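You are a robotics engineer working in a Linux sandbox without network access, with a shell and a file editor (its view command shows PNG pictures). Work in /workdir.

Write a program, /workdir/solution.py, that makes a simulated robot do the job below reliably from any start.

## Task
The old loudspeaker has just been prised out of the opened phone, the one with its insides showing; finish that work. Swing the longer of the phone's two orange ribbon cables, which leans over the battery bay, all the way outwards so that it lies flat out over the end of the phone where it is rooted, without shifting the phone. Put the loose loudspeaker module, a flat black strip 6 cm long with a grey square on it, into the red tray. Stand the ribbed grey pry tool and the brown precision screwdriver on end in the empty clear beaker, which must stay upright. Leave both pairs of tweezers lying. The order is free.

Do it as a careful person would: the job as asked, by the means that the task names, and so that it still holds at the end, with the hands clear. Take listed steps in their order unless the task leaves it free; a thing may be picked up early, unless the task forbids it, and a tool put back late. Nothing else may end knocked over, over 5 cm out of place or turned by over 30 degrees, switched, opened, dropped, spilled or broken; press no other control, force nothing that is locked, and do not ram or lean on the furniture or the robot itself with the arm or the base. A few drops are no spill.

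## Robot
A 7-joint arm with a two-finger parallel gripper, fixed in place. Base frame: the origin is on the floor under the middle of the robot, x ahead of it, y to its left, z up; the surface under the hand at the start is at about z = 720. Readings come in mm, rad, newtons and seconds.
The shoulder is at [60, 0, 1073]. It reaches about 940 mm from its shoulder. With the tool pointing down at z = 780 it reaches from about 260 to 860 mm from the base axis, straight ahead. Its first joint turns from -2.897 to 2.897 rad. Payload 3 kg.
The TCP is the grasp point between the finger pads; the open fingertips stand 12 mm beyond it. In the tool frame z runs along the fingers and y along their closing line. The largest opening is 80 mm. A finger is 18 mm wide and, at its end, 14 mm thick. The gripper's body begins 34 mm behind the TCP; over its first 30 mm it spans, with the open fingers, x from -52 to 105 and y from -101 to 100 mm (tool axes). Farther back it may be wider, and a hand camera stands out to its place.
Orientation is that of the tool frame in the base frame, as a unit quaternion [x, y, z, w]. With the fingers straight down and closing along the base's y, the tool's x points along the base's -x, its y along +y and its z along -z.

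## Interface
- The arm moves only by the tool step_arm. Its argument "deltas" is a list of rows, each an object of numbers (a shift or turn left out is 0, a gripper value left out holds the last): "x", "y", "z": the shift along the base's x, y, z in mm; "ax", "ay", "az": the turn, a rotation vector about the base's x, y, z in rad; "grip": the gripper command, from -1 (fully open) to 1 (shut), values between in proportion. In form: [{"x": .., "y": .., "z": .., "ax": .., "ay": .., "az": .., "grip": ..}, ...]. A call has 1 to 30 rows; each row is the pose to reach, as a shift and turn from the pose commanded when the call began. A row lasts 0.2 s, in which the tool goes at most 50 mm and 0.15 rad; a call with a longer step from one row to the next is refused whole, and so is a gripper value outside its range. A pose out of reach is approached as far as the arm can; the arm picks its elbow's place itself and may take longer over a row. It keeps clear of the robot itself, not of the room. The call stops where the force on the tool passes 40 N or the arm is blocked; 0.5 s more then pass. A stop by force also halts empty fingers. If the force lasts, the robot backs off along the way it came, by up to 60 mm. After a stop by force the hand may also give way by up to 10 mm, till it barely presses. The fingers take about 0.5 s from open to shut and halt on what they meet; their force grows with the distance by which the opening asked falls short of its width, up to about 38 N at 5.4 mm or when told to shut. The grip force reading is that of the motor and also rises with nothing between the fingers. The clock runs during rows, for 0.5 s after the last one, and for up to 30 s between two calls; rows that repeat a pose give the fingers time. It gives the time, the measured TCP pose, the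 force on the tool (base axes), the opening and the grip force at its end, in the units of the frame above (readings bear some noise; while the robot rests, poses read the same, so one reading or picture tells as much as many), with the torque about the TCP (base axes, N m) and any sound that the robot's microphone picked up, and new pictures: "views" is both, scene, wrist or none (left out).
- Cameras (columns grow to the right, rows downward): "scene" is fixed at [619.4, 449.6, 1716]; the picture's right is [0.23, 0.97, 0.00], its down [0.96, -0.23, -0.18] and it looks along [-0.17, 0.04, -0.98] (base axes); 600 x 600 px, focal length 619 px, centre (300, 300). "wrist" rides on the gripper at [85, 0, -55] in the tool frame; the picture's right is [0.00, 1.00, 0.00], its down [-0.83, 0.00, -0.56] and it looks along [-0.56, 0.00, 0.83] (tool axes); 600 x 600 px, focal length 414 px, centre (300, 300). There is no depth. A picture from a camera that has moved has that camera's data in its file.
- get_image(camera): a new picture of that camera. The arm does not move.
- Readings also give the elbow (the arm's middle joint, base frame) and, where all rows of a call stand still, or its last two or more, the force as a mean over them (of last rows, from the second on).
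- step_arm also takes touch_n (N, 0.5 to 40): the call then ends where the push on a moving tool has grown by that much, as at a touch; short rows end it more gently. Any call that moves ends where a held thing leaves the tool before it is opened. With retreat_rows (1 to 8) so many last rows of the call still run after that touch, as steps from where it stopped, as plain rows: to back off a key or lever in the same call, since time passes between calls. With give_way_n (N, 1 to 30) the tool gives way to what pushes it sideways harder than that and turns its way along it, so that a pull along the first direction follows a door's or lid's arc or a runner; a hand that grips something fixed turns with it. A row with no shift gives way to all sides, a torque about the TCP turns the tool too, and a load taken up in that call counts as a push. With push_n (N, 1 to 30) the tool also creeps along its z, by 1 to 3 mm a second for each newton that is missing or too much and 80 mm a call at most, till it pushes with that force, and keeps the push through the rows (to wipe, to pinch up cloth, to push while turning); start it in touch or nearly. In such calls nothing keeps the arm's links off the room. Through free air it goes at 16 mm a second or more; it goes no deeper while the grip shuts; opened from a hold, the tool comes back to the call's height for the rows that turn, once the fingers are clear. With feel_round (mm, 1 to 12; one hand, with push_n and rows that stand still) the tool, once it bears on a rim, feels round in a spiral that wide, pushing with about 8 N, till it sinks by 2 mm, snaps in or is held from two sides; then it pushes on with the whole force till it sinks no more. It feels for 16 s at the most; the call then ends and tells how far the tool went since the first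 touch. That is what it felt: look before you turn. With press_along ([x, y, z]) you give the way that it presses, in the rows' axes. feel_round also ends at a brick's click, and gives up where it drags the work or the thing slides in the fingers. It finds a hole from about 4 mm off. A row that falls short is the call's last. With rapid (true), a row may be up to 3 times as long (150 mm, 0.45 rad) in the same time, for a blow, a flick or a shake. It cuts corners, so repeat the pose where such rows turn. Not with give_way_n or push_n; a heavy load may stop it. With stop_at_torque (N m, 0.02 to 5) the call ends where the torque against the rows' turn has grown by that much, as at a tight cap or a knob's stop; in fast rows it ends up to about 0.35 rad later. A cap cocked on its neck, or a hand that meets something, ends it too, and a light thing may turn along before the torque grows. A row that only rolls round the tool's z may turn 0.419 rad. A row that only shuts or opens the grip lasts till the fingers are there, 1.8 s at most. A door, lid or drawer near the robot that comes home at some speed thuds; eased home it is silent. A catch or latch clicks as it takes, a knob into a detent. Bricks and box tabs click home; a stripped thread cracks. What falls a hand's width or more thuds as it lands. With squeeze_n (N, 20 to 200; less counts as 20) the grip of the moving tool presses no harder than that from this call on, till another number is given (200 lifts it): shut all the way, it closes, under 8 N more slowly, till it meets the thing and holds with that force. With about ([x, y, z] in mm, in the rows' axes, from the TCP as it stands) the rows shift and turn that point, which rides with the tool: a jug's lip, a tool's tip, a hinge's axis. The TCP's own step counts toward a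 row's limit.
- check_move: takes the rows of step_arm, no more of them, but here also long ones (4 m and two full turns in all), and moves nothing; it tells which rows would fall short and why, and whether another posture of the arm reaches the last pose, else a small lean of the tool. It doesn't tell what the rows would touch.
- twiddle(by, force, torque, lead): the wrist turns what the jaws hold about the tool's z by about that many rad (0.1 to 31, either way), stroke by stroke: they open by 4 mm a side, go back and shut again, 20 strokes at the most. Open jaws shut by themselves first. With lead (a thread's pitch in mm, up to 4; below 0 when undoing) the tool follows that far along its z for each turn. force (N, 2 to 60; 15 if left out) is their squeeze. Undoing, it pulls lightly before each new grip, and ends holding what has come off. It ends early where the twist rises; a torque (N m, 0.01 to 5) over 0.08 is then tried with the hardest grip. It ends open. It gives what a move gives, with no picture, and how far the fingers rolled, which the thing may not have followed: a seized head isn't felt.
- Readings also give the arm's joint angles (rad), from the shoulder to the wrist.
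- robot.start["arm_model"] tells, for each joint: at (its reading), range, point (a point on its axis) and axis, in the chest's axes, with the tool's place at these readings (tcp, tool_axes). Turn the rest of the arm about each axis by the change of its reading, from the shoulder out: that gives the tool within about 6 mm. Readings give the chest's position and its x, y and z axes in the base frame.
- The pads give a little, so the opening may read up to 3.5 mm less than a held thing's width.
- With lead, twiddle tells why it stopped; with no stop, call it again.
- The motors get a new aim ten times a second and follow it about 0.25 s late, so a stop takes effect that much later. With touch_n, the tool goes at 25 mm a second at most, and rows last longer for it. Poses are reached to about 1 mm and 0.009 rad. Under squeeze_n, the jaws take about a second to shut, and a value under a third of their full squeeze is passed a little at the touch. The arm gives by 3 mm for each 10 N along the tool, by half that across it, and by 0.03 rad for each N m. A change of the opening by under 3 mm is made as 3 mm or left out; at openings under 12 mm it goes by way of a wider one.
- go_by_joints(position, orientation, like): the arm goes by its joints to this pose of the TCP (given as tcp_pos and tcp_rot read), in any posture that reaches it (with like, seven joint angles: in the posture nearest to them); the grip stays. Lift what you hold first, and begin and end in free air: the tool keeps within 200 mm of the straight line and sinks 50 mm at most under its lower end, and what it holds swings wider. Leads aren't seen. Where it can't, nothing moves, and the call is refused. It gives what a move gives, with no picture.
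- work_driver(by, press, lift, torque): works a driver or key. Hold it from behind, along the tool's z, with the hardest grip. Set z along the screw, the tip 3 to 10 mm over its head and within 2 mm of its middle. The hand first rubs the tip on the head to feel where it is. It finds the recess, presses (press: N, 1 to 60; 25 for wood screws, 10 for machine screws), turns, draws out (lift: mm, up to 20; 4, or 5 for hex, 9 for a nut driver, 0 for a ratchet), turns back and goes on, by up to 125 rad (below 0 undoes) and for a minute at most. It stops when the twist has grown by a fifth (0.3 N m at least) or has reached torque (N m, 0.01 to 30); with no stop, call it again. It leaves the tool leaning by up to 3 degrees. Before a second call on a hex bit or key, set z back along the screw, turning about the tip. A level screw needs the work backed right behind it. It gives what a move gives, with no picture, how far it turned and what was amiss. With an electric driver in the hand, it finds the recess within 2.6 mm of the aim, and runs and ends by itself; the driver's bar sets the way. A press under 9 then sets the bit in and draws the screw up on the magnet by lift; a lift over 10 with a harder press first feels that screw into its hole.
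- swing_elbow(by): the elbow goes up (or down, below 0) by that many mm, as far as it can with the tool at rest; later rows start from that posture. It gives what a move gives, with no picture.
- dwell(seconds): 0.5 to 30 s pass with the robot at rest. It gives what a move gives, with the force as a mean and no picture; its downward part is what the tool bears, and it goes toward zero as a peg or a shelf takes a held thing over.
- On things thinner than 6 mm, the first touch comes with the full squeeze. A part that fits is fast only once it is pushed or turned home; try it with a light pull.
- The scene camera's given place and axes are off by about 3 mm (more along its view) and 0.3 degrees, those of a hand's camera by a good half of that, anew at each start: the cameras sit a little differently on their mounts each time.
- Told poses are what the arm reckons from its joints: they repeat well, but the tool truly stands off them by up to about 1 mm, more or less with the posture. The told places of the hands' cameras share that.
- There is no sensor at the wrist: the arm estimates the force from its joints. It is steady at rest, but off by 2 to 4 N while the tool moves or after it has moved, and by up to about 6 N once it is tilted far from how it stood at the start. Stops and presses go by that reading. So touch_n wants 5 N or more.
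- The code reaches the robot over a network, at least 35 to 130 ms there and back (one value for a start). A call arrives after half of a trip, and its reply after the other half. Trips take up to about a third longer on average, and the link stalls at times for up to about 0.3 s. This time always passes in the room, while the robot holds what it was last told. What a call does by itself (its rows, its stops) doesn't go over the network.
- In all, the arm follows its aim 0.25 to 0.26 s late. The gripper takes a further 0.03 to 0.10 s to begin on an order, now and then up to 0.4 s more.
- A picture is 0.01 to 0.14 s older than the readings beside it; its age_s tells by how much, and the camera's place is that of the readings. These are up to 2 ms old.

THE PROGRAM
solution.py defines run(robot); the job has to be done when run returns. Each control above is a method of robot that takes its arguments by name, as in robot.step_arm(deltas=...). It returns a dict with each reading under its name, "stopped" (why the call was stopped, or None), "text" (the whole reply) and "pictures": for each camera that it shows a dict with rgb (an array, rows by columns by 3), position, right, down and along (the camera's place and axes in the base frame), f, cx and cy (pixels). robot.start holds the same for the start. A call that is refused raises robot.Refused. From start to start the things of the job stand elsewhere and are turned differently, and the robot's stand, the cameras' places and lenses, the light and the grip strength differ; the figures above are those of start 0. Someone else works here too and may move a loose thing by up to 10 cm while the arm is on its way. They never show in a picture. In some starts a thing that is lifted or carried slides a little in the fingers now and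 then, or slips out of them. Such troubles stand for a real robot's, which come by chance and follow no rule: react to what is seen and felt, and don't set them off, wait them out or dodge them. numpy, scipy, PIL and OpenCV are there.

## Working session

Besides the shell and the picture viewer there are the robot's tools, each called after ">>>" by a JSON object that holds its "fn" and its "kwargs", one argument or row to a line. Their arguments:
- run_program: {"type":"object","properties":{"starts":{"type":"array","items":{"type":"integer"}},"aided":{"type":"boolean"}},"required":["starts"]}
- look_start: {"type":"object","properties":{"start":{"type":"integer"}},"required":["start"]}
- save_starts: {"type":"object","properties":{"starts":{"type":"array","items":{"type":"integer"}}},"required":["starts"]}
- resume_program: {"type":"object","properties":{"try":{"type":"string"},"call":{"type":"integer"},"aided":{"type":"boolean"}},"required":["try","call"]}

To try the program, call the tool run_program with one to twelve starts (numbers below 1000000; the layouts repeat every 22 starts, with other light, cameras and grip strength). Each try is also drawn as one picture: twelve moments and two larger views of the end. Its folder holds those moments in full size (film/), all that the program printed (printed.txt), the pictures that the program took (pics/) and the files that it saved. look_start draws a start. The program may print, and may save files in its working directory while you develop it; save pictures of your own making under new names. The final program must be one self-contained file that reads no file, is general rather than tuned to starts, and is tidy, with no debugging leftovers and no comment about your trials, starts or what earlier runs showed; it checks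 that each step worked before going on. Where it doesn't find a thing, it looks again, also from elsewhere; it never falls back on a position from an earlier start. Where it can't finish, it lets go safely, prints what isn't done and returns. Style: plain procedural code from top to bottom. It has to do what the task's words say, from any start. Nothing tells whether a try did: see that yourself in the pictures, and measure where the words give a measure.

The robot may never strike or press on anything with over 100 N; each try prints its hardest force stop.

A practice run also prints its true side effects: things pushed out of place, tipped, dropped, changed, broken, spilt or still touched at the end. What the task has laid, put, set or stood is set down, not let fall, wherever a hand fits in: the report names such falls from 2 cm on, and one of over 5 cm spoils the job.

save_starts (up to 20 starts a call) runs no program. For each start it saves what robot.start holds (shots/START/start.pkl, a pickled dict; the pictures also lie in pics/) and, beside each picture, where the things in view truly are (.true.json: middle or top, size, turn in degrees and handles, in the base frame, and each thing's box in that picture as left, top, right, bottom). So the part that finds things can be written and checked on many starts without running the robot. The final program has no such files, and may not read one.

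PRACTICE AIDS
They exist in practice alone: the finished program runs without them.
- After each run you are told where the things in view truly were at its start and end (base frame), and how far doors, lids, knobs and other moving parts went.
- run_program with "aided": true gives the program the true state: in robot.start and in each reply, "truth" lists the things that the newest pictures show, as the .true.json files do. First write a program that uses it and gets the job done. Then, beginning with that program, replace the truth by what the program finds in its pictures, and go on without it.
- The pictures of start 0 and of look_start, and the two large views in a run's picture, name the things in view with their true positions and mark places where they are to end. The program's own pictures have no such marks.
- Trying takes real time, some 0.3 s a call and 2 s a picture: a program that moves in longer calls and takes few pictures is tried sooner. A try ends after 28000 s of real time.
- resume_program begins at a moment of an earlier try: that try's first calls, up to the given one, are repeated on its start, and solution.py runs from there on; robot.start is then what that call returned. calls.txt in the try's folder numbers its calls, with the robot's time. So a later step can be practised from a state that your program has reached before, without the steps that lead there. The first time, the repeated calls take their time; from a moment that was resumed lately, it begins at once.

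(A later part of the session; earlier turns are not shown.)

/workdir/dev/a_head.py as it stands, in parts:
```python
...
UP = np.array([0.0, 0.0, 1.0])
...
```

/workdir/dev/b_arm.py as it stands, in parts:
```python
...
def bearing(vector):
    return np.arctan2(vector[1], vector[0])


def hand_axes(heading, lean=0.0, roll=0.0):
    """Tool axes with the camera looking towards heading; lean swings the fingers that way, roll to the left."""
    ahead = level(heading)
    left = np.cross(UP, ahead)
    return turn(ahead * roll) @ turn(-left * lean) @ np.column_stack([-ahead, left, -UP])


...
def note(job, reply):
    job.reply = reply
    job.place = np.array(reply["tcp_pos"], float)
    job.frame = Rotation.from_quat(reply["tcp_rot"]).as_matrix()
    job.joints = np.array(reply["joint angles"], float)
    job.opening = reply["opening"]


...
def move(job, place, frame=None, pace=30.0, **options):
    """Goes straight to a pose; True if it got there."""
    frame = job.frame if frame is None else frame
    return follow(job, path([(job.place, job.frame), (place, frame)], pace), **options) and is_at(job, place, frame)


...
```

>>> {"fn": "resume_program", "kwargs": {
  "try": "017_start40",
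  "call": 52,
  "aided": true
}}

```text
start 40: the program ran to its end; ended at 158 s after 9 calls; force stops 0; side effects: speaker is still touched; picture: runs/019_start40/film.png
truly, at the start (base frame, mm): wide orange flat cable middle [521.0, 450.0, 734.0], turned to 158.0 degrees (shut 0.0, open 180.0); old loudspeaker module middle [637.0, 500.0, 722.0], turned -90.0 degrees; red job tray middle [771.0, 325.0, 745.0], turned 93.0 degrees; ribbed pry tool middle [501.0, 685.0, 724.0], turned 171.0 degrees; clear water beaker middle [695.0, 588.0, 778.0], turned -165.0 degrees; precision screwdriver middle [539.0, 644.0, 726.0], turned -37.0 degrees
truly, at the end (base frame, mm): wide orange flat cable middle [526.0, 416.0, 727.0], turned to 0.4 degrees (shut 0.0, open 180.0); old loudspeaker module middle [770.0, 325.0, 766.0], turned -87.0 degrees; red job tray middle [771.0, 325.0, 745.0], turned 93.0 degrees; ribbed pry tool middle [501.0, 685.0, 724.0], turned 171.0 degrees; clear water beaker middle [695.0, 588.0, 778.0], turned -165.0 degrees; precision screwdriver middle [539.0, 644.0, 726.0], turned -37.0 degrees; old phone battery pull tab middle [587.0, 306.0, 722.0], turned to -9.0 degrees (shut -9.0, open 180.0); teal phone middle [885.0, 490.0, 724.0], turned -94.0 degrees; old phone battery middle [558.0, 334.0, 722.0], turned -136.0 degrees; brackets drawer middle [699.0, 117.0, 788.0], slid to 0.0 (shut 0.0, open 105.0); scrap drawer middle [699.0, 117.0, 737.0], slid to 0.0 (shut 0.0, open 105.0); ports drawer middle [699.0, 117.0, 839.0], slid to 0.0 (shut 0.0, open 105.0); wide cable plug middle [543.0, 356.0, 725.0], turned to 1.0 degrees (shut -25.0, open 1.0); small steel bracket middle [592.0, 520.0, 720.0], turned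 -90.0 degrees; red phone middle [885.0, 600.0, 724.0], turned -82.0 degrees; trays drawer middle [699.0, 30.0, 788.0], slid to 0.0 (shut 0.0, open 105.0)
truly, parts that move: wide orange flat cable turns from 0 (shut) to 180 (open) degrees: 158 at the start, 0.4 to 158 on the way, 0.4 at the end; ports drawer slides from 0 (shut) to 105 (open) mm: 0 at the start, 0 to 0 on the way, 0 at the end; brackets drawer slides from 0 (shut) to 105 (open) mm: 0 at the start, 0 to 0 on the way, 0 at the end; old phone battery pull tab turns from -9 (shut) to 180 (open) degrees: -9 at the start, -9 to -9 on the way, -9 at the end; old phone battery lead turns from -10 (shut) to 170 (open) degrees: -0.1 at the start, -0.1 to -0.1 on the way, -0.1 at the end; scrap drawer slides from 0 (shut) to 105 (open) mm: 0 at the start, 0 to 0 on the way, 0 at the end; wide cable plug turns from -25 (shut) to 1 (open) degrees: 1 at the start, 1 to 1 on the way, 1 at the end; wide cable middle turns from -25 (shut) to 1 (open) degrees: -4.4 at the start, -4.4 to -4.4 on the way, -4.4 at the end
start 150.6 [769.4, 324.3, 907.2] 58.0 27.7 None [([769.0, 324.0, 896.0], -87.0, 1, [894.0, 899.0])]
0 151.5 [769.4, 324.6, 887.9] 58.0 28.3 None [([769.0, 324.0, 877.0], -87.0, 1, [875.0, 880.0])]
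1 152.4 [769.6, 324.6, 869.7] 58.0 27.7 None [([770.0, 325.0, 859.0], -87.0, 2, [856.0, 861.0])]
2 153.3 [769.4, 324.4, 849.4] 58.0 27.7 None [([769.0, 324.0, 838.0], -87.0, 1, [836.0, 841.0])]
3 154.2 [769.4, 324.7, 829.9] 58.0 28.0 None [([770.0, 325.0, 819.0], -87.0, 1, [817.0, 822.0])]
4 155.1 [769.1, 324.5, 810.9] 58.0 27.4 None [([769.0, 324.0, 800.0], -87.0, 1, [798.0, 803.0])]
5 155.9 [769.8, 325.1, 791.6] 58.0 28.1 None [([770.0, 325.0, 781.0], -87.0, 2, [778.0, 783.0])]
0 156.8 [769.3, 324.4, 787.2] 58.0 27.6 None [([769.0, 324.0, 776.0], -87.0, 1, [774.0, 779.0])]
1 157.7 [769.7, 325.3, 782.2] 58.0 27.8 None [([770.0, 325.0, 771.0], -87.0, 1, [769.0, 774.0])]
2 158.4 [769.9, 325.3, 777.0] 58.0 28.1 None [([770.0, 325.0, 766.0], -87.0, 1, [764.0, 769.0])]
```

```bash
cd /workdir; cat > solution.py <<'EOF'
import numpy as np
def show(r, tag):
    t = [x for x in r.get("truth") or [] if "loudspeaker" in x["name"] and "old" in x["name"]]
    print(tag, "%.1f" % r["clock"], r["tcp_pos"], r["opening"], r["grasp_force"], r["stopped"], [(x["centre"], x.get("yaw"), x.get("tilt"), x.get("foot_top_z")) for x in t])
def run(robot):
    show(robot.start, "start")
    r = robot.step_arm(deltas=[{"z": -19.2 * k} for k in range(1, 7)], views="wrist")
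    show(r, "down")
    print(r["text"])
    show(robot.step_arm(deltas=[{"z": 5}], views="wrist"), "up")
EOF
```

```text
(no output)
```

>>> {"fn": "resume_program", "kwargs": {
  "try": "017_start40",
  "call": 52,
  "aided": true
}}

```text
start 40: the program ran to its end; ended at 153 s after 2 calls; force stops 0; side effects: speaker is still touched; picture: runs/020_start40/film.png
truly, at the start (base frame, mm): wide orange flat cable middle [521.0, 450.0, 734.0], turned to 158.0 degrees (shut 0.0, open 180.0); old loudspeaker module middle [637.0, 500.0, 722.0], turned -90.0 degrees; red job tray middle [771.0, 325.0, 745.0], turned 93.0 degrees; ribbed pry tool middle [501.0, 685.0, 724.0], turned 171.0 degrees; clear water beaker middle [695.0, 588.0, 778.0], turned -165.0 degrees; precision screwdriver middle [539.0, 644.0, 726.0], turned -37.0 degrees
truly, at the end (base frame, mm): old loudspeaker module middle [770.0, 324.0, 786.0], turned -87.0 degrees; red job tray middle [771.0, 325.0, 745.0], turned 93.0 degrees; ribbed pry tool middle [501.0, 685.0, 724.0], turned 171.0 degrees; clear water beaker middle [695.0, 588.0, 778.0], turned -165.0 degrees; precision screwdriver middle [539.0, 644.0, 726.0], turned -37.0 degrees; old phone battery pull tab middle [587.0, 306.0, 722.0], turned to -9.0 degrees (shut -9.0, open 180.0); teal phone middle [885.0, 490.0, 724.0], turned -94.0 degrees; brackets drawer middle [699.0, 117.0, 788.0], slid to 0.0 (shut 0.0, open 105.0); ports drawer middle [699.0, 117.0, 839.0], slid to 0.0 (shut 0.0, open 105.0); old phone battery middle [558.0, 334.0, 722.0], turned -136.0 degrees; scrap drawer middle [699.0, 117.0, 737.0], slid to 0.0 (shut 0.0, open 105.0); wide cable plug middle [543.0, 356.0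, 725.0], turned to 1.0 degrees (shut -25.0, open 1.0); small steel bracket middle [592.0, 520.0, 720.0], turned -90.0 degrees; trays drawer middle [699.0, 30.0, 788.0], slid to 0.0 (shut 0.0, open 105.0); cameras drawer middle [699.0, 30.0, 839.0], slid to 0.0 (shut 0.0, open 105.0); small parts cabinet middle [695.0, 30.0, 798.0], turned 90.0 degrees
truly, parts that move: wide orange flat cable turns from 0 (shut) to 180 (open) degrees: 158 at the start, 0.4 to 158 on the way, 0.4 at the end; ports drawer slides from 0 (shut) to 105 (open) mm: 0 at the start, 0 to 0 on the way, 0 at the end; brackets drawer slides from 0 (shut) to 105 (open) mm: 0 at the start, 0 to 0 on the way, 0 at the end; old phone battery pull tab turns from -9 (shut) to 180 (open) degrees: -9 at the start, -9 to -9 on the way, -9 at the end; old phone battery lead turns from -10 (shut) to 170 (open) degrees: -0.1 at the start, -0.1 to -0.1 on the way, -0.1 at the end; scrap drawer slides from 0 (shut) to 105 (open) mm: 0 at the start, 0 to 0 on the way, 0 at the end; wide cable plug turns from -25 (shut) to 1 (open) degrees: 1 at the start, 1 to 1 on the way, 1 at the end; wide cable middle turns from -25 (shut) to 1 (open) degrees: -4.4 at the start, -4.4 to -4.4 on the way, -4.4 at the end
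start 150.6 [769.4, 324.3, 907.2] 58.0 27.7 None [([769.0, 324.0, 896.0], -87.0, 1, [894.0, 899.0])]
down 152.5 [769.7, 324.6, 792.3] 58.0 28.3 None [([770.0, 324.0, 781.0], -87.0, 1, [779.0, 784.0])]
clock: 152.5
tcp_pos: [769.7, 324.6, 792.3]
tcp_rot: [0.73, -0.683, 0.003, 0.001]
ft_force: [0.4, 0.9, 1.1]
wrist_torque: [-0.02, -0.01, 0.0]
opening: 58.0
grasp_force: 28.3
joint angles: [0.52, 1.147, -0.161, 0.979, 0.164, 1.025, -1.269]
elbow: [346.0, 148.0, 1128.9]
joints allow a turn about the tool's z of: [3.491, -2.618]
chest position: [-0.1, -0.1, 1073.0]
chest axes: [[1.0, 0.0, 0.0], [0.0, 1.0, 0.0], [0.0, 0.0, 1.0]]
up 153.4 [769.4, 324.4, 796.4] 58.0 27.7 None [([770.0, 324.0, 785.0], -87.0, 1, [783.0, 788.0])]
```

```bash
cd /workdir; cat > solution.py <<'EOF'
import numpy as np
def show(r, tag):
    t = [x for x in r.get("truth") or [] if "loudspeaker" in x["name"] and "old" in x["name"]]
    print(tag, "%.1f" % r["clock"], r["tcp_pos"], r["opening"], r["grasp_force"], r["stopped"], [(x["centre"], x.get("yaw"), x.get("tilt"), x.get("foot_top_z")) for x in t])
def run(robot):
    show(robot.start, "start")
    print(robot.start["text"][:400])
    show(robot.step_arm(deltas=[{"z": 5}], views="wrist"), "up")
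EOF
```

```text
(no output)
```

>>> {"fn": "resume_program", "kwargs": {
  "try": "017_start40",
  "call": 53,
  "aided": true
}}

```text
start 40: the program ran to its end; ended at 153 s after 1 calls; force stops 0; side effects: speaker was dropped, not set down; old loudspeaker module was let fall 12 cm into its place; picture: runs/021_start40/film.png
truly, at the start (base frame, mm): wide orange flat cable middle [521.0, 450.0, 734.0], turned to 158.0 degrees (shut 0.0, open 180.0); old loudspeaker module middle [637.0, 500.0, 722.0], turned -90.0 degrees; red job tray middle [771.0, 325.0, 745.0], turned 93.0 degrees; ribbed pry tool middle [501.0, 685.0, 724.0], turned 171.0 degrees; clear water beaker middle [695.0, 588.0, 778.0], turned -165.0 degrees; precision screwdriver middle [539.0, 644.0, 726.0], turned -37.0 degrees
truly, at the end (base frame, mm): old loudspeaker module middle [770.0, 322.0, 726.0], turned -86.0 degrees; red job tray middle [771.0, 325.0, 745.0], turned 93.0 degrees; ribbed pry tool middle [501.0, 685.0, 724.0], turned 171.0 degrees; clear water beaker middle [695.0, 588.0, 778.0], turned -165.0 degrees; precision screwdriver middle [539.0, 644.0, 726.0], turned -37.0 degrees; old phone battery pull tab middle [587.0, 306.0, 722.0], turned to -9.0 degrees (shut -9.0, open 180.0); ports drawer middle [699.0, 117.0, 839.0], slid to 0.0 (shut 0.0, open 105.0); brackets drawer middle [699.0, 117.0, 788.0], slid to 0.0 (shut 0.0, open 105.0); teal phone middle [885.0, 490.0, 724.0], turned -94.0 degrees; old phone battery middle [558.0, 334.0, 722.0], turned -136.0 degrees; scrap drawer middle [699.0, 117.0, 737.0], slid to 0.0 (shut 0.0, open 105.0); wide cable plug middle [543.0, 356.0, 725.0], turned to 1.0 degrees (shut -25.0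, open 1.0); front camera module middle [580.0, 456.0, 722.0], turned -57.0 degrees; small steel bracket middle [592.0, 520.0, 720.0], turned -90.0 degrees; cameras drawer middle [699.0, 30.0, 839.0], slid to 0.0 (shut 0.0, open 105.0); trays drawer middle [699.0, 30.0, 788.0], slid to 0.0 (shut 0.0, open 105.0)
truly, parts that move: wide orange flat cable turns from 0 (shut) to 180 (open) degrees: 158 at the start, 0.4 to 158 on the way, 0.4 at the end; ports drawer slides from 0 (shut) to 105 (open) mm: 0 at the start, 0 to 0 on the way, 0 at the end; brackets drawer slides from 0 (shut) to 105 (open) mm: 0 at the start, 0 to 0 on the way, 0 at the end; old phone battery pull tab turns from -9 (shut) to 180 (open) degrees: -9 at the start, -9 to -9 on the way, -9 at the end; old phone battery lead turns from -10 (shut) to 170 (open) degrees: -0.1 at the start, -0.1 to -0.1 on the way, -0.1 at the end; scrap drawer slides from 0 (shut) to 105 (open) mm: 0 at the start, 0 to 0 on the way, 0 at the end; wide cable plug turns from -25 (shut) to 1 (open) degrees: 1 at the start, 1 to 1 on the way, 1 at the end; wide cable middle turns from -25 (shut) to 1 (open) degrees: -4.4 at the start, -4.4 to -4.4 on the way, -4.4 at the end
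start 152.3 [770.1, 324.7, 815.8] 0.0 19.6 stopped in row 5: the held thing left the tool; the commanded pose is now the measured one [([770.0, 322.0, 726.0], -86.0, 0, [724.0, 727.0])]
clock: 152.3
tcp_pos: [770.1, 324.7, 815.8]
tcp_rot: [0.73, -0.683, 0.002, -0.001]
ft_force: [0.6, 0.7, 0.8]
wrist_torque: [0.04, 0.14, 0.02]
opening: 0.0
grasp_force: 19.6
joint angles: [0.524, 1.103, -0.166, 1.0, 0.168, 1.049, -1.272]
elbow: [342.9, 148.0, 1143.0]
joints allow a turn about the tool's z of: [3.491, -2.618]
chest position: [-0.0, -0.1, 1073.0]
chest axes: [[1.0, 0.0, -0.0001], [0.
up 153.0 [770.0, 324.8, 821.0] 0.0 20.2 None [([770.0, 322.0, 726.0], -86.0, 0, [724.0, 727.0])]
```

>>> {"fn": "save_starts", "kwargs": {
  "starts": [40,46]
}}

```text
shots/40: start.pkl, pics/000_scene.true.json, pics/000_wrist.true.json
shots/46: start.pkl, pics/000_scene.true.json, pics/000_wrist.true.json
```

```bash
cd /workdir; cat tmp/mkresume.py; cat dev/z_resume.py | cut -c1-200; cat dev/build.sh; cat dev/x_drop.py
```

```text
# mkresume.py START "shape names to do" -> dev/z_resume.py (practice only)
import sys,pickle,numpy as np
st=pickle.load(open(f'/workdir/shots/{sys.argv[1]}/start.pkl','rb'))
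m={k:np.array(v).tolist() for k,v in st['arm_model'].items()}
open('/workdir/dev/z_resume.py','w').write(f'''

_run2 = run; _acc = accomplish
def accomplish(job, shape, step, verify):
    return _acc(job, shape, step, verify) if shape.name in {sys.argv[2].split(',')!r} else True
class _R:
    def __init__(s, r): s.r = r
    def __getattr__(s, k): return getattr(s.r, k)
def run(robot):
    r = _R(robot)
    st = dict(robot.step_arm(deltas=[dict(grip=-1.0)] * 3))
    st["pictures"] = {{c: robot.get_image(camera=c)["pictures"][c] for c in ("scene", "wrist")}}
    st["arm_model"] = {m!r}; st["chest position"] = {list(map(float,st['chest position']))!r}
    r.start = st
    _run2(r)
''')


_run2 = run; _acc = accomplish
def accomplish(job, shape, step, verify):
    return _acc(job, shape, step, verify) if shape.name in ['loudspeaker'] else True
class _R:
    def __init__(s, r): s.r = r
    def __getattr__(s, k): return getattr(s.r, k)
def run(robot):
    r = _R(robot)
    st = dict(robot.step_arm(deltas=[dict(grip=-1.0)] * 3))
    st["pictures"] = {c: robot.get_image(camera=c)["pictures"][c] for c in ("scene", "wrist")}
    st["arm_model"] = {'at': [0.76655, -0.35867, 0.00524, 2.32652, 0.00192, 1.17373, 0.77109], 'range': [[-2.86234, 2.86234], [-1.72788, 1.72788], [-2.86234, 2.86234], [0.10472, 3.03687], [-2.86234, 2
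    r.start = st
    _run2(r)
#!/bin/bash
# build.sh [extra files]: concatenates the parts into solution.py
cd /workdir; cat dev/a_head.py dev/b_arm.py dev/c_see.py dev/d_find.py dev/e_plan.py dev/f_steps.py "$@" > solution.py


# ---- practice only: lets the held thing go at random moments
_follow = follow
_drop = SimpleNamespace(rng=None, left={}, rows=None, held=False)
def follow(job, poses, opening=None, **options):
    d = _drop
    if d.rng is None: d.rng = np.random.default_rng(int(job.robot.start["pictures"]["scene"]["rgb"].sum()) + DROP_SEED)
    if not job.width: d.held = False
    elif not d.held:
        d.held = True; key = round(np.ptp(job.load, axis=0).max() / 45) if False else len(job.load)
        d.left.setdefault(key, 2)
        d.rows = None
        if d.left[key] and d.rng.random() < 0.6:
            d.left[key] -= 1; d.rows = int(d.rng.integers(8, 32))
    if job.width and d.rows is not None:
        if d.rows < len(poses) and d.rows < 25 and not options:
            k = d.rows; d.rows = None; rows = []
            for i, (place, frame) in enumerate(poses[:k + 3]):
                rows.append(dict(zip(("x", "y", "z", "ax", "ay", "az"), map(float, [*(place - job.place), *turn_between(job.frame, frame)]))))
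                if i >= k: rows[-1]["grip"] = float(1 - (job.width + 8) / 40)
            note(job, job.robot.step_arm(deltas=rows))
            note(job, job.robot.step_arm(deltas=[{"grip": 1.0}] * 2))
            _say("  DROP at", job.place, job.opening)
            check(job.opening > job.width - 4, "it slipped out of the fingers")
            return _follow(job, poses[k + 3:], opening, **options)
        d.rows = max(0, d.rows - len(poses))
    return _follow(job, poses, opening, **options)
DROP_SEED = 0
```

```bash
cd /workdir; python3 tmp/mkresume.py 40 "loudspeaker"; dev/build.sh dev/y_debug.py dev/z_resume.py
```

```text
(no output)
```

>>> {"fn": "resume_program", "kwargs": {
  "try": "017_start40",
  "call": 53,
  "aided": true
}}

```text
start 40: the program ran to its end; ended at 278 s after 56 calls; force stops 0; side effects: speaker was dropped, not set down; old loudspeaker module was let fall 11 cm into its place; picture: runs/023_start40/film.png
truly, at the start (base frame, mm): wide orange flat cable middle [521.0, 450.0, 734.0], turned to 158.0 degrees (shut 0.0, open 180.0); old loudspeaker module middle [637.0, 500.0, 722.0], turned -90.0 degrees; red job tray middle [771.0, 325.0, 745.0], turned 93.0 degrees; ribbed pry tool middle [501.0, 685.0, 724.0], turned 171.0 degrees; clear water beaker middle [695.0, 588.0, 778.0], turned -165.0 degrees; precision screwdriver middle [539.0, 644.0, 726.0], turned -37.0 degrees
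truly, at the end (base frame, mm): wide orange flat cable middle [526.0, 416.0, 727.0], turned to 0.4 degrees (shut 0.0, open 180.0); old loudspeaker module middle [769.0, 352.0, 726.0], turned -87.0 degrees; red job tray middle [772.0, 324.0, 745.0], turned 93.0 degrees; ribbed pry tool middle [501.0, 685.0, 724.0], turned 171.0 degrees; clear water beaker middle [695.0, 588.0, 778.0], turned -165.0 degrees; precision screwdriver middle [539.0, 644.0, 726.0], turned -37.0 degrees; swivel cap middle [585.0, 608.0, 728.0], turned to 0.0 degrees (shut 0.0, open 360.0); white pry card middle [619.0, 613.0, 720.0], turned -90.0 degrees; small steel bracket middle [592.0, 520.0, 720.0], turned -90.0 degrees; blue flux box middle [661.0, 694.0, 750.0], turned -46.0 degrees; sim eject pin middle [567.0, 656.0, 720.0], turned -90.0 degrees; solder paste box middle [629.0, 713.0, 738.0], turned -115.0 degrees; front camera module middle [580.0, 456.0, 722.0], turned -57.0 degrees; navy tin lid middle [599.0, 733.0, 736.0], turned -90.0 degrees; opened phone middle [496.0, 483.0, 724.0], turned -92.0 degrees; navy tip cleaner tin middle [599.0, 733.0, 730.0], turned -90.0 degrees
truly, parts that move: wide orange flat cable turns from 0 (shut) to 180 (open) degrees: 158 at the start, 0.4 to 158 on the way, 0.4 at the end; ports drawer slides from 0 (shut) to 105 (open) mm: 0 at the start, 0 to 0 on the way, 0 at the end; brackets drawer slides from 0 (shut) to 105 (open) mm: 0 at the start, 0 to 0 on the way, 0 at the end; old phone battery pull tab turns from -9 (shut) to 180 (open) degrees: -9 at the start, -9 to -9 on the way, -9 at the end; old phone battery lead turns from -10 (shut) to 170 (open) degrees: -0.1 at the start, -0.1 to -0.1 on the way, -0.1 at the end; scrap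 drawer slides from 0 (shut) to 105 (open) mm: 0 at the start, 0 to 0 on the way, 0 at the end; wide cable plug turns from -25 (shut) to 1 (open) degrees: 1 at the start, 1 to 1 on the way, 1 at the end; wide cable middle turns from -25 (shut) to 1 (open) degrees: -4.4 at the start, -4.4 to -4.4 on the way, -4.4 at the end
check_tool: the screwdriver does not stand in the beaker
check_tool: the pry tool does not stand in the beaker
All done.
```

```bash
cd /workdir; grep -E "STOP|truth old loud|stow_speaker|grip|lower|plan" runs/023_start40/log.txt | cut -c1-170; echo; grep -E "STOP|truth old loud|stow_speaker|grip|lower|plan" runs/016_start9/log.txt | cut -c1-170; echo;  grep -E "STOP|truth old loud|stow_speaker|grip|lower|plan" runs/017_start51/log.txt | cut -c1-170 | head -16
```

```text
  180   plan 1.5 [99.   7.  88.  57.5 40.7] z [ -2  17 -98] roll 0.00 [768.5 325.8 736.4] {'opening': 73.0, 'final': 1.0}
  202   lower 1.4 touch [0.8, -0.4, 1.8]
  204   grip 0.0 -> 58.0 27.6
  206   plan 0.2 [99.   8.5 99.  90.1 99. ] z [ -1  17 -98] roll -0.00 [769.5 350.8 737.8] {'opening': 71.0}
  217   lower 0.2 touch [-0.4, -0.7, 1.7]
  219   grip 71.0 -> 70.9 0.1
  221 stow_speaker done cpu 13
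  224     truth old loudspeaker module ([769.0, 352.0, 726.0], -87.0, 0, None) [724.0, 727.0]

  134   plan 0.1 [99.   6.9 93.4 91.7 42.6] z [   0    0 -100] roll 0.00 [ 702.8 -329.9  735. ] {'opening': 35.0, 'final': 1.0}
  150   lower 1.3 touch [1.1, -1.1, 0.3]
  152   grip 0.0 -> 19.8 31.3
  153   plan 0.1 [99.  11.2 99.  99.  99. ] z [   0    0 -100] roll 0.01 [ 699.8 -323.6  736.5] {'opening': 33.0}
  169   lower 0.0 touch [0.5, 0.0, 0.5]
  172   grip 32.8 -> 32.9 0.1
  173 stow_speaker done cpu 12
  177     truth old loudspeaker module ([699.0, -324.0, 726.0], 123.0, 0, None) [724.0, 727.0]

   20   plan 0.1 [ 62.1  99.   25.7 -21.5   7.5] z [ -2 -64 -76] roll -0.00 [377.1 489.7 762.6] {'opening': 0.0, 'hand': [0.7, 0.0, 0.0, 0.0]}
   79   plan 0.3 [15.4 99.  62.5 62.5 33. ] z [ 17   0 -98] roll -0.00 [489.1 451.8 733.4] {'opening': 35.0, 'final': 1.0}
   96   lower 0.5 touch [0.3, 0.8, 0.6]
   98   grip 0.0 -> 19.7 42.0
  100   plan 0.3 [99.   8.9 99.  96.5 99. ] z [  1 -17 -98] roll -0.00 [782.7 213.8 736.9] {'opening': 33.0}
  108   STOP stopped in row 6: the held thing left the tool; the commanded pose is now the measured one [782.8 214.4 793.4] 0.0 [-0.9, -0.2, -0.5]
  108   ! stow_speaker it slipped out of the fingers
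  109   grip 22.0 -> 22.0 0.0
  118     truth old loudspeaker module ([783.0, 213.0, 726.0], -178.0, 0, None) [724.0, 727.0]
  137   plan 0.4 [99.   6.7 99.  88.8 42.7] z [   0    0 -100] roll -0.00 [781.3 221.9 735. ] {'opening': 35.0, 'final': 1.0}
  153   lower 1.3 touch [0.2, 1.0, 1.2]
  155   grip 0.0 -> 19.6 42.0
  157   plan 0.0 [99.   8.5 82.8 78.9 99. ] z [   0    0 -100] roll 0.00 [781.  198.3 736.4] {'opening': 33.0}
  168   lower -0.1 touch [-0.4, 0.2, 0.6]
  170   grip 32.6 -> 32.6 0.1
  171 stow_speaker done cpu 42
```

```bash
cd /workdir; cat > tmp/z_side.py <<'EOF'

_sg = speaker_grasps
def speaker_grasps(thing):
    o = _sg(thing)
    for x in o:
        if x.width > 40: x.final = False
    return o
EOF
dev/build.sh dev/y_debug.py dev/z_resume.py tmp/z_side.py
```

```text
(no output)
```

>>> {"fn": "resume_program", "kwargs": {
  "try": "017_start40",
  "call": 53,
  "aided": true
}}

```text
start 40: the program ran to its end; ended at 323 s after 74 calls; force stops 0; side effects: speaker was dropped, not set down; old loudspeaker module was let fall 5 cm into its place; picture: runs/024_start40/film.png
truly, at the start (base frame, mm): wide orange flat cable middle [521.0, 450.0, 734.0], turned to 158.0 degrees (shut 0.0, open 180.0); old loudspeaker module middle [637.0, 500.0, 722.0], turned -90.0 degrees; red job tray middle [771.0, 325.0, 745.0], turned 93.0 degrees; ribbed pry tool middle [501.0, 685.0, 724.0], turned 171.0 degrees; clear water beaker middle [695.0, 588.0, 778.0], turned -165.0 degrees; precision screwdriver middle [539.0, 644.0, 726.0], turned -37.0 degrees
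truly, at the end (base frame, mm): wide orange flat cable middle [526.0, 416.0, 727.0], turned to 0.4 degrees (shut 0.0, open 180.0); old loudspeaker module middle [769.0, 326.0, 726.0], turned 4.0 degrees; red job tray middle [772.0, 326.0, 745.0], turned 93.0 degrees; ribbed pry tool middle [501.0, 685.0, 724.0], turned 171.0 degrees; clear water beaker middle [695.0, 588.0, 778.0], turned -165.0 degrees; precision screwdriver middle [539.0, 644.0, 726.0], turned -37.0 degrees; swivel cap middle [585.0, 608.0, 728.0], turned to 0.0 degrees (shut 0.0, open 360.0); white pry card middle [619.0, 613.0, 720.0], turned -90.0 degrees; small steel bracket middle [592.0, 520.0, 720.0], turned -90.0 degrees; blue flux box middle [661.0, 694.0, 750.0], turned -46.0 degrees; sim eject pin middle [567.0, 656.0, 720.0], turned -90.0 degrees; solder paste box middle [629.0, 713.0, 738.0], turned -115.0 degrees; front camera module middle [580.0, 456.0, 722.0], turned -57.0 degrees; navy tin lid middle [599.0, 733.0, 736.0], turned -90.0 degrees; opened phone middle [496.0, 483.0, 724.0], turned -92.0 degrees; navy tip cleaner tin middle [599.0, 733.0, 730.0], turned -90.0 degrees
truly, parts that move: wide orange flat cable turns from 0 (shut) to 180 (open) degrees: 158 at the start, 0.4 to 158 on the way, 0.4 at the end; ports drawer slides from 0 (shut) to 105 (open) mm: 0 at the start, 0 to 0 on the way, 0 at the end; brackets drawer slides from 0 (shut) to 105 (open) mm: 0 at the start, 0 to 0 on the way, 0 at the end; old phone battery pull tab turns from -9 (shut) to 180 (open) degrees: -9 at the start, -9 to -9 on the way, -9 at the end; old phone battery lead turns from -10 (shut) to 170 (open) degrees: -0.1 at the start, -0.1 to -0.1 on the way, -0.1 at the end; scrap drawer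 slides from 0 (shut) to 105 (open) mm: 0 at the start, 0 to 0 on the way, 0 at the end; wide cable plug turns from -25 (shut) to 1 (open) degrees: 1 at the start, 1 to 1 on the way, 1 at the end; wide cable middle turns from -25 (shut) to 1 (open) degrees: -4.4 at the start, -4.4 to -4.4 on the way, -4.4 at the end
check_tool: the screwdriver does not stand in the beaker
check_tool: the pry tool does not stand in the beaker
All done.
```

```bash
cd /workdir; for s in 22 23 24 25 26 28; do echo == $s; grep -E "DROP|STOP" -A6 runs/015_start$s/log.txt | grep -E "DROP|STOP|truth" | cut -c1-150; done
```

```text
== 22
  120   DROP at [633.1 329.4 738.2] 58.0
  126     truth old loudspeaker module ([634.0, 328.0, 726.0], -90.0, 0, None) [724.0, 727.0]
  188   DROP at [308.1 510.2 738.1] 8.5
  195     truth precision screwdriver ([307.0, 541.0, 726.0], -82.0, 1, None) [719.0, 734.0]
  300   DROP at [437.5 676.9 760.2] 0.0
  306     truth ribbed pry tool ([424.0, 680.0, 724.0], 171.0, 0, None) [720.0, 729.0]
  365   DROP at [442.6 676.  912.4] 0.0
  371     truth ribbed pry tool ([449.0, 678.0, 724.0], 170.0, 0, None) [720.0, 729.0]
  493   STOP stopped in row 5: the held thing left the tool; the commanded pose is now the measured one [305.1 606.4 910.3] 0.0 [1.3, -2.3, -0.7]
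  499     truth ribbed pry tool ([324.0, 559.0, 724.0], 96.0, 0, None) [720.0, 729.0]
== 23
  180   DROP at [559.3 182.6 739.2] 8.3
  186     truth precision screwdriver ([579.0, 204.0, 726.0], -127.0, 1, None) [719.0, 734.0]
  292   DROP at [560.2 197.4 908.2] 0.0
  297     truth ribbed pry tool ([569.0, 200.0, 724.0], 56.0, 0, None) [720.0, 729.0]
  356   STOP stopped in row 9: the force on the tool passed its limit at 40 N (the readings are from after the stop); the commanded pose is now the me
  368   DROP at [663.9 137.5 982.7] 0.0
  373     truth ribbed pry tool ([608.0, 193.0, 724.0], 92.0, 120, None) [718.0, 731.0]
== 24
  186   DROP at [308.9 487.2 738.6] 8.4
  192     truth precision screwdriver ([308.0, 517.0, 726.0], -83.0, 1, None) [719.0, 734.0]
  332   DROP at [478.6 498.1 912. ] 0.0
  337     truth ribbed pry tool ([477.0, 546.0, 725.0], 154.0, 90, None) [720.0, 730.0]
  520   DROP at [548.8 388.  914.9] 0.0
  525     truth ribbed pry tool ([510.0, 424.0, 724.0], 122.0, 150, None) [718.0, 731.0]
== 25
  108   DROP at [654.  315.6 907.4] 0.0
  114     truth old loudspeaker module ([648.0, 368.0, 726.0], -12.0, 0, None) [724.0, 727.0]
  270   DROP at [554.1 608.6 984.9] 0.0
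  275     truth precision screwdriver ([502.0, 623.0, 726.0], -28.0, 14, None) [718.0, 735.0]
  344   DROP at [489.8 605.  917.2] 0.0
  351     truth precision screwdriver ([555.0, 513.0, 726.0], 49.0, 49, None) [717.0, 736.0]
  877   DROP at [506.2 631.7 984.7] 0.0
  882     truth ribbed pry tool ([519.0, 636.0, 724.0], -10.0, 0, None) [720.0, 729.0]
  953   DROP at [510.  562.7 913.1] 0.0
  958     truth ribbed pry tool ([579.0, 529.0, 724.0], -52.0, 180, None) [720.0, 729.0]
== 26
  334   DROP at [308.3 519.7 733.1] 10.8
  341     truth precision screwdriver ([306.0, 535.0, 726.0], -81.0, 1, None) [719.0, 734.0]
  658   DROP at [353.8 590.3 924.4] 0.0
  664     truth ribbed pry tool ([320.0, 612.0, 728.0], -147.0, 123, None) [716.0, 739.0]
  726   DROP at [305.3 567.5 767.6] 0.0
  733     truth ribbed pry tool ([323.0, 581.0, 724.0], 180.0, 120, None) [718.0, 731.0]
== 28
  159   DROP at [683.6 307.4 740.3] 57.7
  165     truth old loudspeaker module ([684.0, 304.0, 726.0], -89.0, 0, None) [724.0, 727.0]
  222   DROP at [355.4 587.8 738.7] 8.5
  228     truth precision screwdriver ([355.0, 615.0, 726.0], -82.0, 9, None) [719.0, 734.0]
  261   DROP at [450.8 568.6 942.3] 0.0
  266     truth precision screwdriver ([344.0, 610.0, 726.0], -87.0, 53, None) [717.0, 736.0]
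```

```bash
cd /workdir; cat > tmp/z_cycle.py <<'EOF'

def run(robot):
    job = SimpleNamespace(robot=robot, width=0.0)
    note(job, robot.start)
    top, frame = job.place.copy(), hand_axes(bearing(-job.frame[:, 0]))
    def show(tag):
        r = robot.get_image(camera="wrist")
        t = [x for x in r.get("truth") or [] if "old loudspeaker" in x["name"]]
        print(tag, "%.1f" % job.reply["clock"], job.place, job.opening, job.reply["stopped"], [((np.array(x["centre"]) - job.place).round(1).tolist(), x.get("tilt")) for x in t])
    for k in range(8):
        move(job, top - 115 * UP, frame, pace=20.0); show("down")
        if job.opening < 40: break
        move(job, top, frame, pace=20.0); show("up")
        if job.opening < 40: break
EOF
dev/build.sh tmp/z_cycle.py
```

```text
(no output)
```

>>> {"fn": "resume_program", "kwargs": {
  "try": "017_start40",
  "call": 52,
  "aided": true
}}

```text
start 40: the program ran to its end; ended at 181 s after 32 calls; force stops 0; side effects: speaker is still touched; picture: runs/025_start40/film.png
truly, at the start (base frame, mm): wide orange flat cable middle [521.0, 450.0, 734.0], turned to 158.0 degrees (shut 0.0, open 180.0); old loudspeaker module middle [637.0, 500.0, 722.0], turned -90.0 degrees; red job tray middle [771.0, 325.0, 745.0], turned 93.0 degrees; ribbed pry tool middle [501.0, 685.0, 724.0], turned 171.0 degrees; clear water beaker middle [695.0, 588.0, 778.0], turned -165.0 degrees; precision screwdriver middle [539.0, 644.0, 726.0], turned -37.0 degrees
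truly, at the end (base frame, mm): old loudspeaker module middle [769.0, 324.0, 894.0], turned -87.0 degrees; red job tray middle [771.0, 325.0, 745.0], turned 93.0 degrees; ribbed pry tool middle [501.0, 685.0, 724.0], turned 171.0 degrees; clear water beaker middle [695.0, 588.0, 778.0], turned -165.0 degrees; precision screwdriver middle [539.0, 644.0, 726.0], turned -37.0 degrees; ports drawer middle [699.0, 117.0, 839.0], slid to 0.0 (shut 0.0, open 105.0); brackets drawer middle [699.0, 117.0, 788.0], slid to 0.0 (shut 0.0, open 105.0); old phone battery pull tab middle [587.0, 306.0, 722.0], turned to -9.0 degrees (shut -9.0, open 180.0); old phone battery lead middle [580.0, 385.0, 723.0], turned to -0.1 degrees (shut -10.0, open 170.0); teal phone middle [885.0, 490.0, 724.0], turned -94.0 degrees; scrap drawer middle [699.0, 117.0, 737.0], slid to 0.0 (shut 0.0, open 105.0); old phone battery middle [558.0, 334.0, 722.0], turned -136.0 degrees; wide cable plug middle [543.0, 356.0, 725.0], turned to 1.0 degrees (shut -25.0, open 1.0); front camera module middle [580.0, 456.0, 722.0], turned -57.0 degrees; wide cable middle middle [535.0, 386.0, 726.0], turned to -4.4 degrees (shut -25.0, open 1.0); cameras drawer middle [699.0, 30.0, 839.0], slid to 0.0 (shut 0.0, open 105.0)
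truly, parts that move: wide orange flat cable turns from 0 (shut) to 180 (open) degrees: 158 at the start, 0.4 to 158 on the way, 0.4 at the end; ports drawer slides from 0 (shut) to 105 (open) mm: 0 at the start, 0 to 0 on the way, 0 at the end; brackets drawer slides from 0 (shut) to 105 (open) mm: 0 at the start, 0 to 0 on the way, 0 at the end; old phone battery pull tab turns from -9 (shut) to 180 (open) degrees: -9 at the start, -9 to -9 on the way, -9 at the end; old phone battery lead turns from -10 (shut) to 170 (open) degrees: -0.1 at the start, -0.1 to -0.1 on the way, -0.1 at the end; scrap drawer slides from 0 (shut) to 105 (open) mm: 0 at the start, 0 to 0 on the way, 0 at the end; wide cable plug turns from -25 (shut) to 1 (open) degrees: 1 at the start, 1 to 1 on the way, 1 at the end; wide cable middle turns from -25 (shut) to 1 (open) degrees: -4.4 at the start, -4.4 to -4.4 on the way, -4.4 at the end
down 152.4 [769.6 325.  792.8] 58.0 None [([-0.6, 0.0, -10.8], 1)]
up 154.3 [769.2 324.1 906. ] 58.0 None [([-0.2, 0.9, -10.0], 1)]
down 156.2 [770.1 324.4 793. ] 58.0 None [([-0.1, -0.4, -11.0], 1)]
up 158.1 [769.1 323.9 906.5] 58.0 None [([-0.1, 0.1, -11.5], 1)]
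down 159.9 [769.7 324.3 793. ] 58.0 None [([-0.7, -0.3, -11.0], 1)]
up 161.8 [769.1 324.1 906.6] 58.0 None [([-0.1, -0.1, -10.6], 1)]
down 163.7 [769.8 325.  793.3] 58.0 None [([0.2, 0.0, -11.3], 2)]
up 165.6 [768.8 324.  906.9] 58.0 None [([0.2, 0.0, -10.9], 1)]
down 167.5 [769.6 324.  792. ] 58.0 None [([-0.6, 0.0, -11.0], 1)]
up 169.4 [768.9 324.9 906.9] 58.0 None [([0.1, 0.1, -12.9], 1)]
down 171.4 [769.6 323.5 791.7] 58.0 None [([0.4, 0.5, -11.7], 1)]
up 173.5 [769.4 324.6 907.6] 58.0 None [([-0.4, 0.4, -12.6], 1)]
down 175.4 [770.2 324.4 792.7] 58.0 None [([-0.2, -0.4, -12.7], 1)]
up 177.3 [768.7 324.4 906.4] 58.0 None [([0.3, 0.6, -12.4], 1)]
down 179.2 [770.  324.1 792.9] 58.0 None [([0.0, -0.1, -12.9], 1)]
up 181.1 [769.  324.2 906.4] 58.0 None [([0.0, -0.2, -12.4], 1)]
```

```bash
cd /workdir; grep -c -E "grip 0.0 -> 5[0-9]" runs/01[0-7]*/log.txt | grep -v ":0" | tr '\n' ' '; echo; grep -h -E "grip 0.0 -> (19|20)" runs/01[0-7]*/log.txt | wc -l; echo; grep -E "STOP|truth (prec|ribb)|stand_tool|grip|lower|plan|ceiling" runs/017_start46/log.txt | cut -c1-150 | sed -n 8,70p
```

```text
runs/010_start6/log.txt:1 runs/011_start14/log.txt:1 runs/011_start15/log.txt:1 runs/015_start22/log.txt:1 runs/015_start28/log.txt:1 runs/017_start40/log.txt:2 runs/017_start44/log.txt:1 runs/017_start50/log.txt:1 
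43

  146   grip 0.0 -> 19.4 29.5
  147   plan 0.0 [99.   8.8 89.6 87.1 99. ] z [   9   -1 -100] roll -0.00 [801.5 194.2 736. ] {'opening': 33.0}
  160   lower 4.2 touch [-1.3, 0.8, 2.1]
  161   grip 32.4 -> 32.3 0.0
  187   plan 5.4 [ 62.4  99.    6.8 -30.9   2.2] z [ 14  19 -97] roll -0.23 [460.2 524.7 737. ] {'opening': 17.5, 'final': 0.0}
  211   lower 1.0 touch [-0.7, 0.3, 1.4]
  213   grip 0.0 -> 8.4 29.8
  214   plan 0.8 [99.  99.  99.  99.  13.7] z [ 23   3 -97] roll -0.23 [306.4 485.8 738.2] {'opening': 24.0}
  214   ceiling 35 [ 64. 214.  42. -30.  26.] (-30) [ 71. 226.  48. -18.  61.] (-18)
  224   lower 0.2 touch [-0.6, -0.5, 1.8]
  226   grip 21.4 -> 21.7 0.2
  232     truth precision screwdriver ([308.0, 515.0, 726.0], -81.0, 46, None) [717.0, 736.0]
  232   plan 0.6 [99.  99.  99.  99.   1.5] z [-13  69 -71] roll -0.05 [314.1 468.7 736. ] {'opening': 20.65, 'final': 1.0}
  254   lower 0.0 touch [-0.9, -0.2, 2.5]
  256   grip 0.0 -> 8.7 30.0
  258   STOP stopped in row 5: the held thing left the tool; the commanded pose is now the measured one [315.9 469.6 761.9] 0.0 [-0.8, 0.8, 1.6]
  258   ! stand_tool it slipped out of the fingers
  259   grip 22.0 -> 22.0 0.0
  266     truth precision screwdriver ([305.0, 513.0, 726.0], -85.0, 34, None) [717.0, 736.0]
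  303   plan 2.5 [99.  99.  99.  99.  19.1] z [ -5  57 -82] roll 0.00 [309.9 467.6 735. ] {'opening': 23.0, 'final': 1.0}
  332   lower 0.3 touch [-1.3, 0.2, 3.1]
  333   grip 0.0 -> 8.7 29.7
  335   plan 7.6 [ 8.  99.  31.2  7.5 99. ] z [ 62 -36 -70] roll 0.00 [647.8 478.8 841.1] {'drop': 17.0, 'opening': 20.0}
  338   STOP stopped in row 4: the held thing left the tool; the commanded pose is now the measured one [309.6 466.6 845. ] 0.0 [0.4, 1.8, 0.3]
  338   ! stand_tool it slipped out of the fingers
  340   grip 22.0 -> 22.0 0.1
  347     truth precision screwdriver ([295.0, 515.0, 726.0], -88.0, 54, None) [717.0, 736.0]
  380   plan 0.9 [99.  99.  99.  99.   1.5] z [ -5  57 -82] roll -0.05 [295.  467.9 736.1] {'opening': 20.65, 'final': 1.0}
  400   lower 0.2 touch [-0.5, 1.2, 3.6]
  402   grip 0.0 -> 8.7 29.7
  404   plan 7.9 [ 6.5 76.7 99.  91.  99. ] z [-46  46 -75] roll 0.00 [640.7 480.9 836.7] {'drop': 14.0, 'opening': 20.0}
  407   STOP stopped in row 5: the held thing left the tool; the commanded pose is now the measured one [293.9 469.4 891. ] 0.0 [-0.8, -0.5, 0.5]
  407   ! stand_tool it slipped out of the fingers
  408   grip 22.0 -> 22.0 0.0
  413     truth precision screwdriver ([282.0, 464.0, 726.0], -86.0, 57, None) [717.0, 736.0]
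  446   plan 0.5 [99. 99. 99. 99.  9.] z [ -8  70 -71] roll -0.05 [283.5 417.9 736. ] {'opening': 20.65, 'final': 1.0}
  468   lower 0.2 touch [-0.7, 2.1, 2.7]
  470   grip 0.0 -> 8.7 30.0
  472   plan 6.4 [ 6.7 99.  47.3 -9.  99. ] z [ 26 -45 -85] roll 0.00 [646.3 475.7 834. ] {'drop': 11.0, 'opening': 20.0}
  486     truth precision screwdriver ([647.0, 474.0, 831.0], -59.0, 86, None) [775.0, 886.0]
  490   lower 0.2 free [-0.6, 0.8, 0.2]
  491   grip 20.0 -> 19.8 0.2
  492 stand_tool done cpu 114
  496     truth precision screwdriver ([649.0, 468.0, 777.0], -67.0, 81, None) [722.0, 832.0]
  521   plan 4.2 [99.  99.   5.  -3.5  1.5] z [ 34  -1 -94] roll -0.05 [412.3 580.8 735.5] {'opening': 19.65, 'final': 0.0}
  539   lower 0.2 touch [0.5, 0.6, 2.7]
  541   grip 0.0 -> 8.0 30.1
  544   plan 0.9 [99.  99.  84.1 76.3  9.5] z [  8 -33 -94] roll -0.05 [310.8 479.2 735.8] {'opening': 23.0}
  544   ceiling 175 [109. 259.   5.  -8.  26.] (-4) [121. 260.  12. -10.  61.] (2)
  561   lower -0.5 touch [0.2, -0.2, 3.3]
  563   grip 21.0 -> 20.9 0.0
  568     truth ribbed pry tool ([310.0, 492.0, 724.0], 96.0, 0, None) [720.0, 729.0]
  568   plan 2.7 [99.  99.  99.  99.  -1.5] z [ -6  57 -82] roll 0.00 [312.8 444.7 735. ] {'opening': 22.0, 'final': 1.0}
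  590   lower 0.2 touch [-0.4, 1.2, 2.0]
  591   grip 0.0 -> 8.0 29.8
  593   plan 1.0 [10.8 99.  26.7 -2.5 99. ] z [ 67 -38 -64] roll -0.00 [632.8 486.7 849.7] {'drop': 0.0, 'opening': 20.0}
  612     truth ribbed pry tool ([638.0, 484.0, 846.0], 151.0, 85, None) [766.0, 926.0]
  616   lower 2.8 touch [0.9, -0.1, 2.1]
  618   grip 20.0 -> 20.1 0.1
  619 stand_tool done cpu 139
  624     truth ribbed pry tool ([649.0, 478.0, 793.0], 147.0, 60, None) [722.0, 864.0]
```

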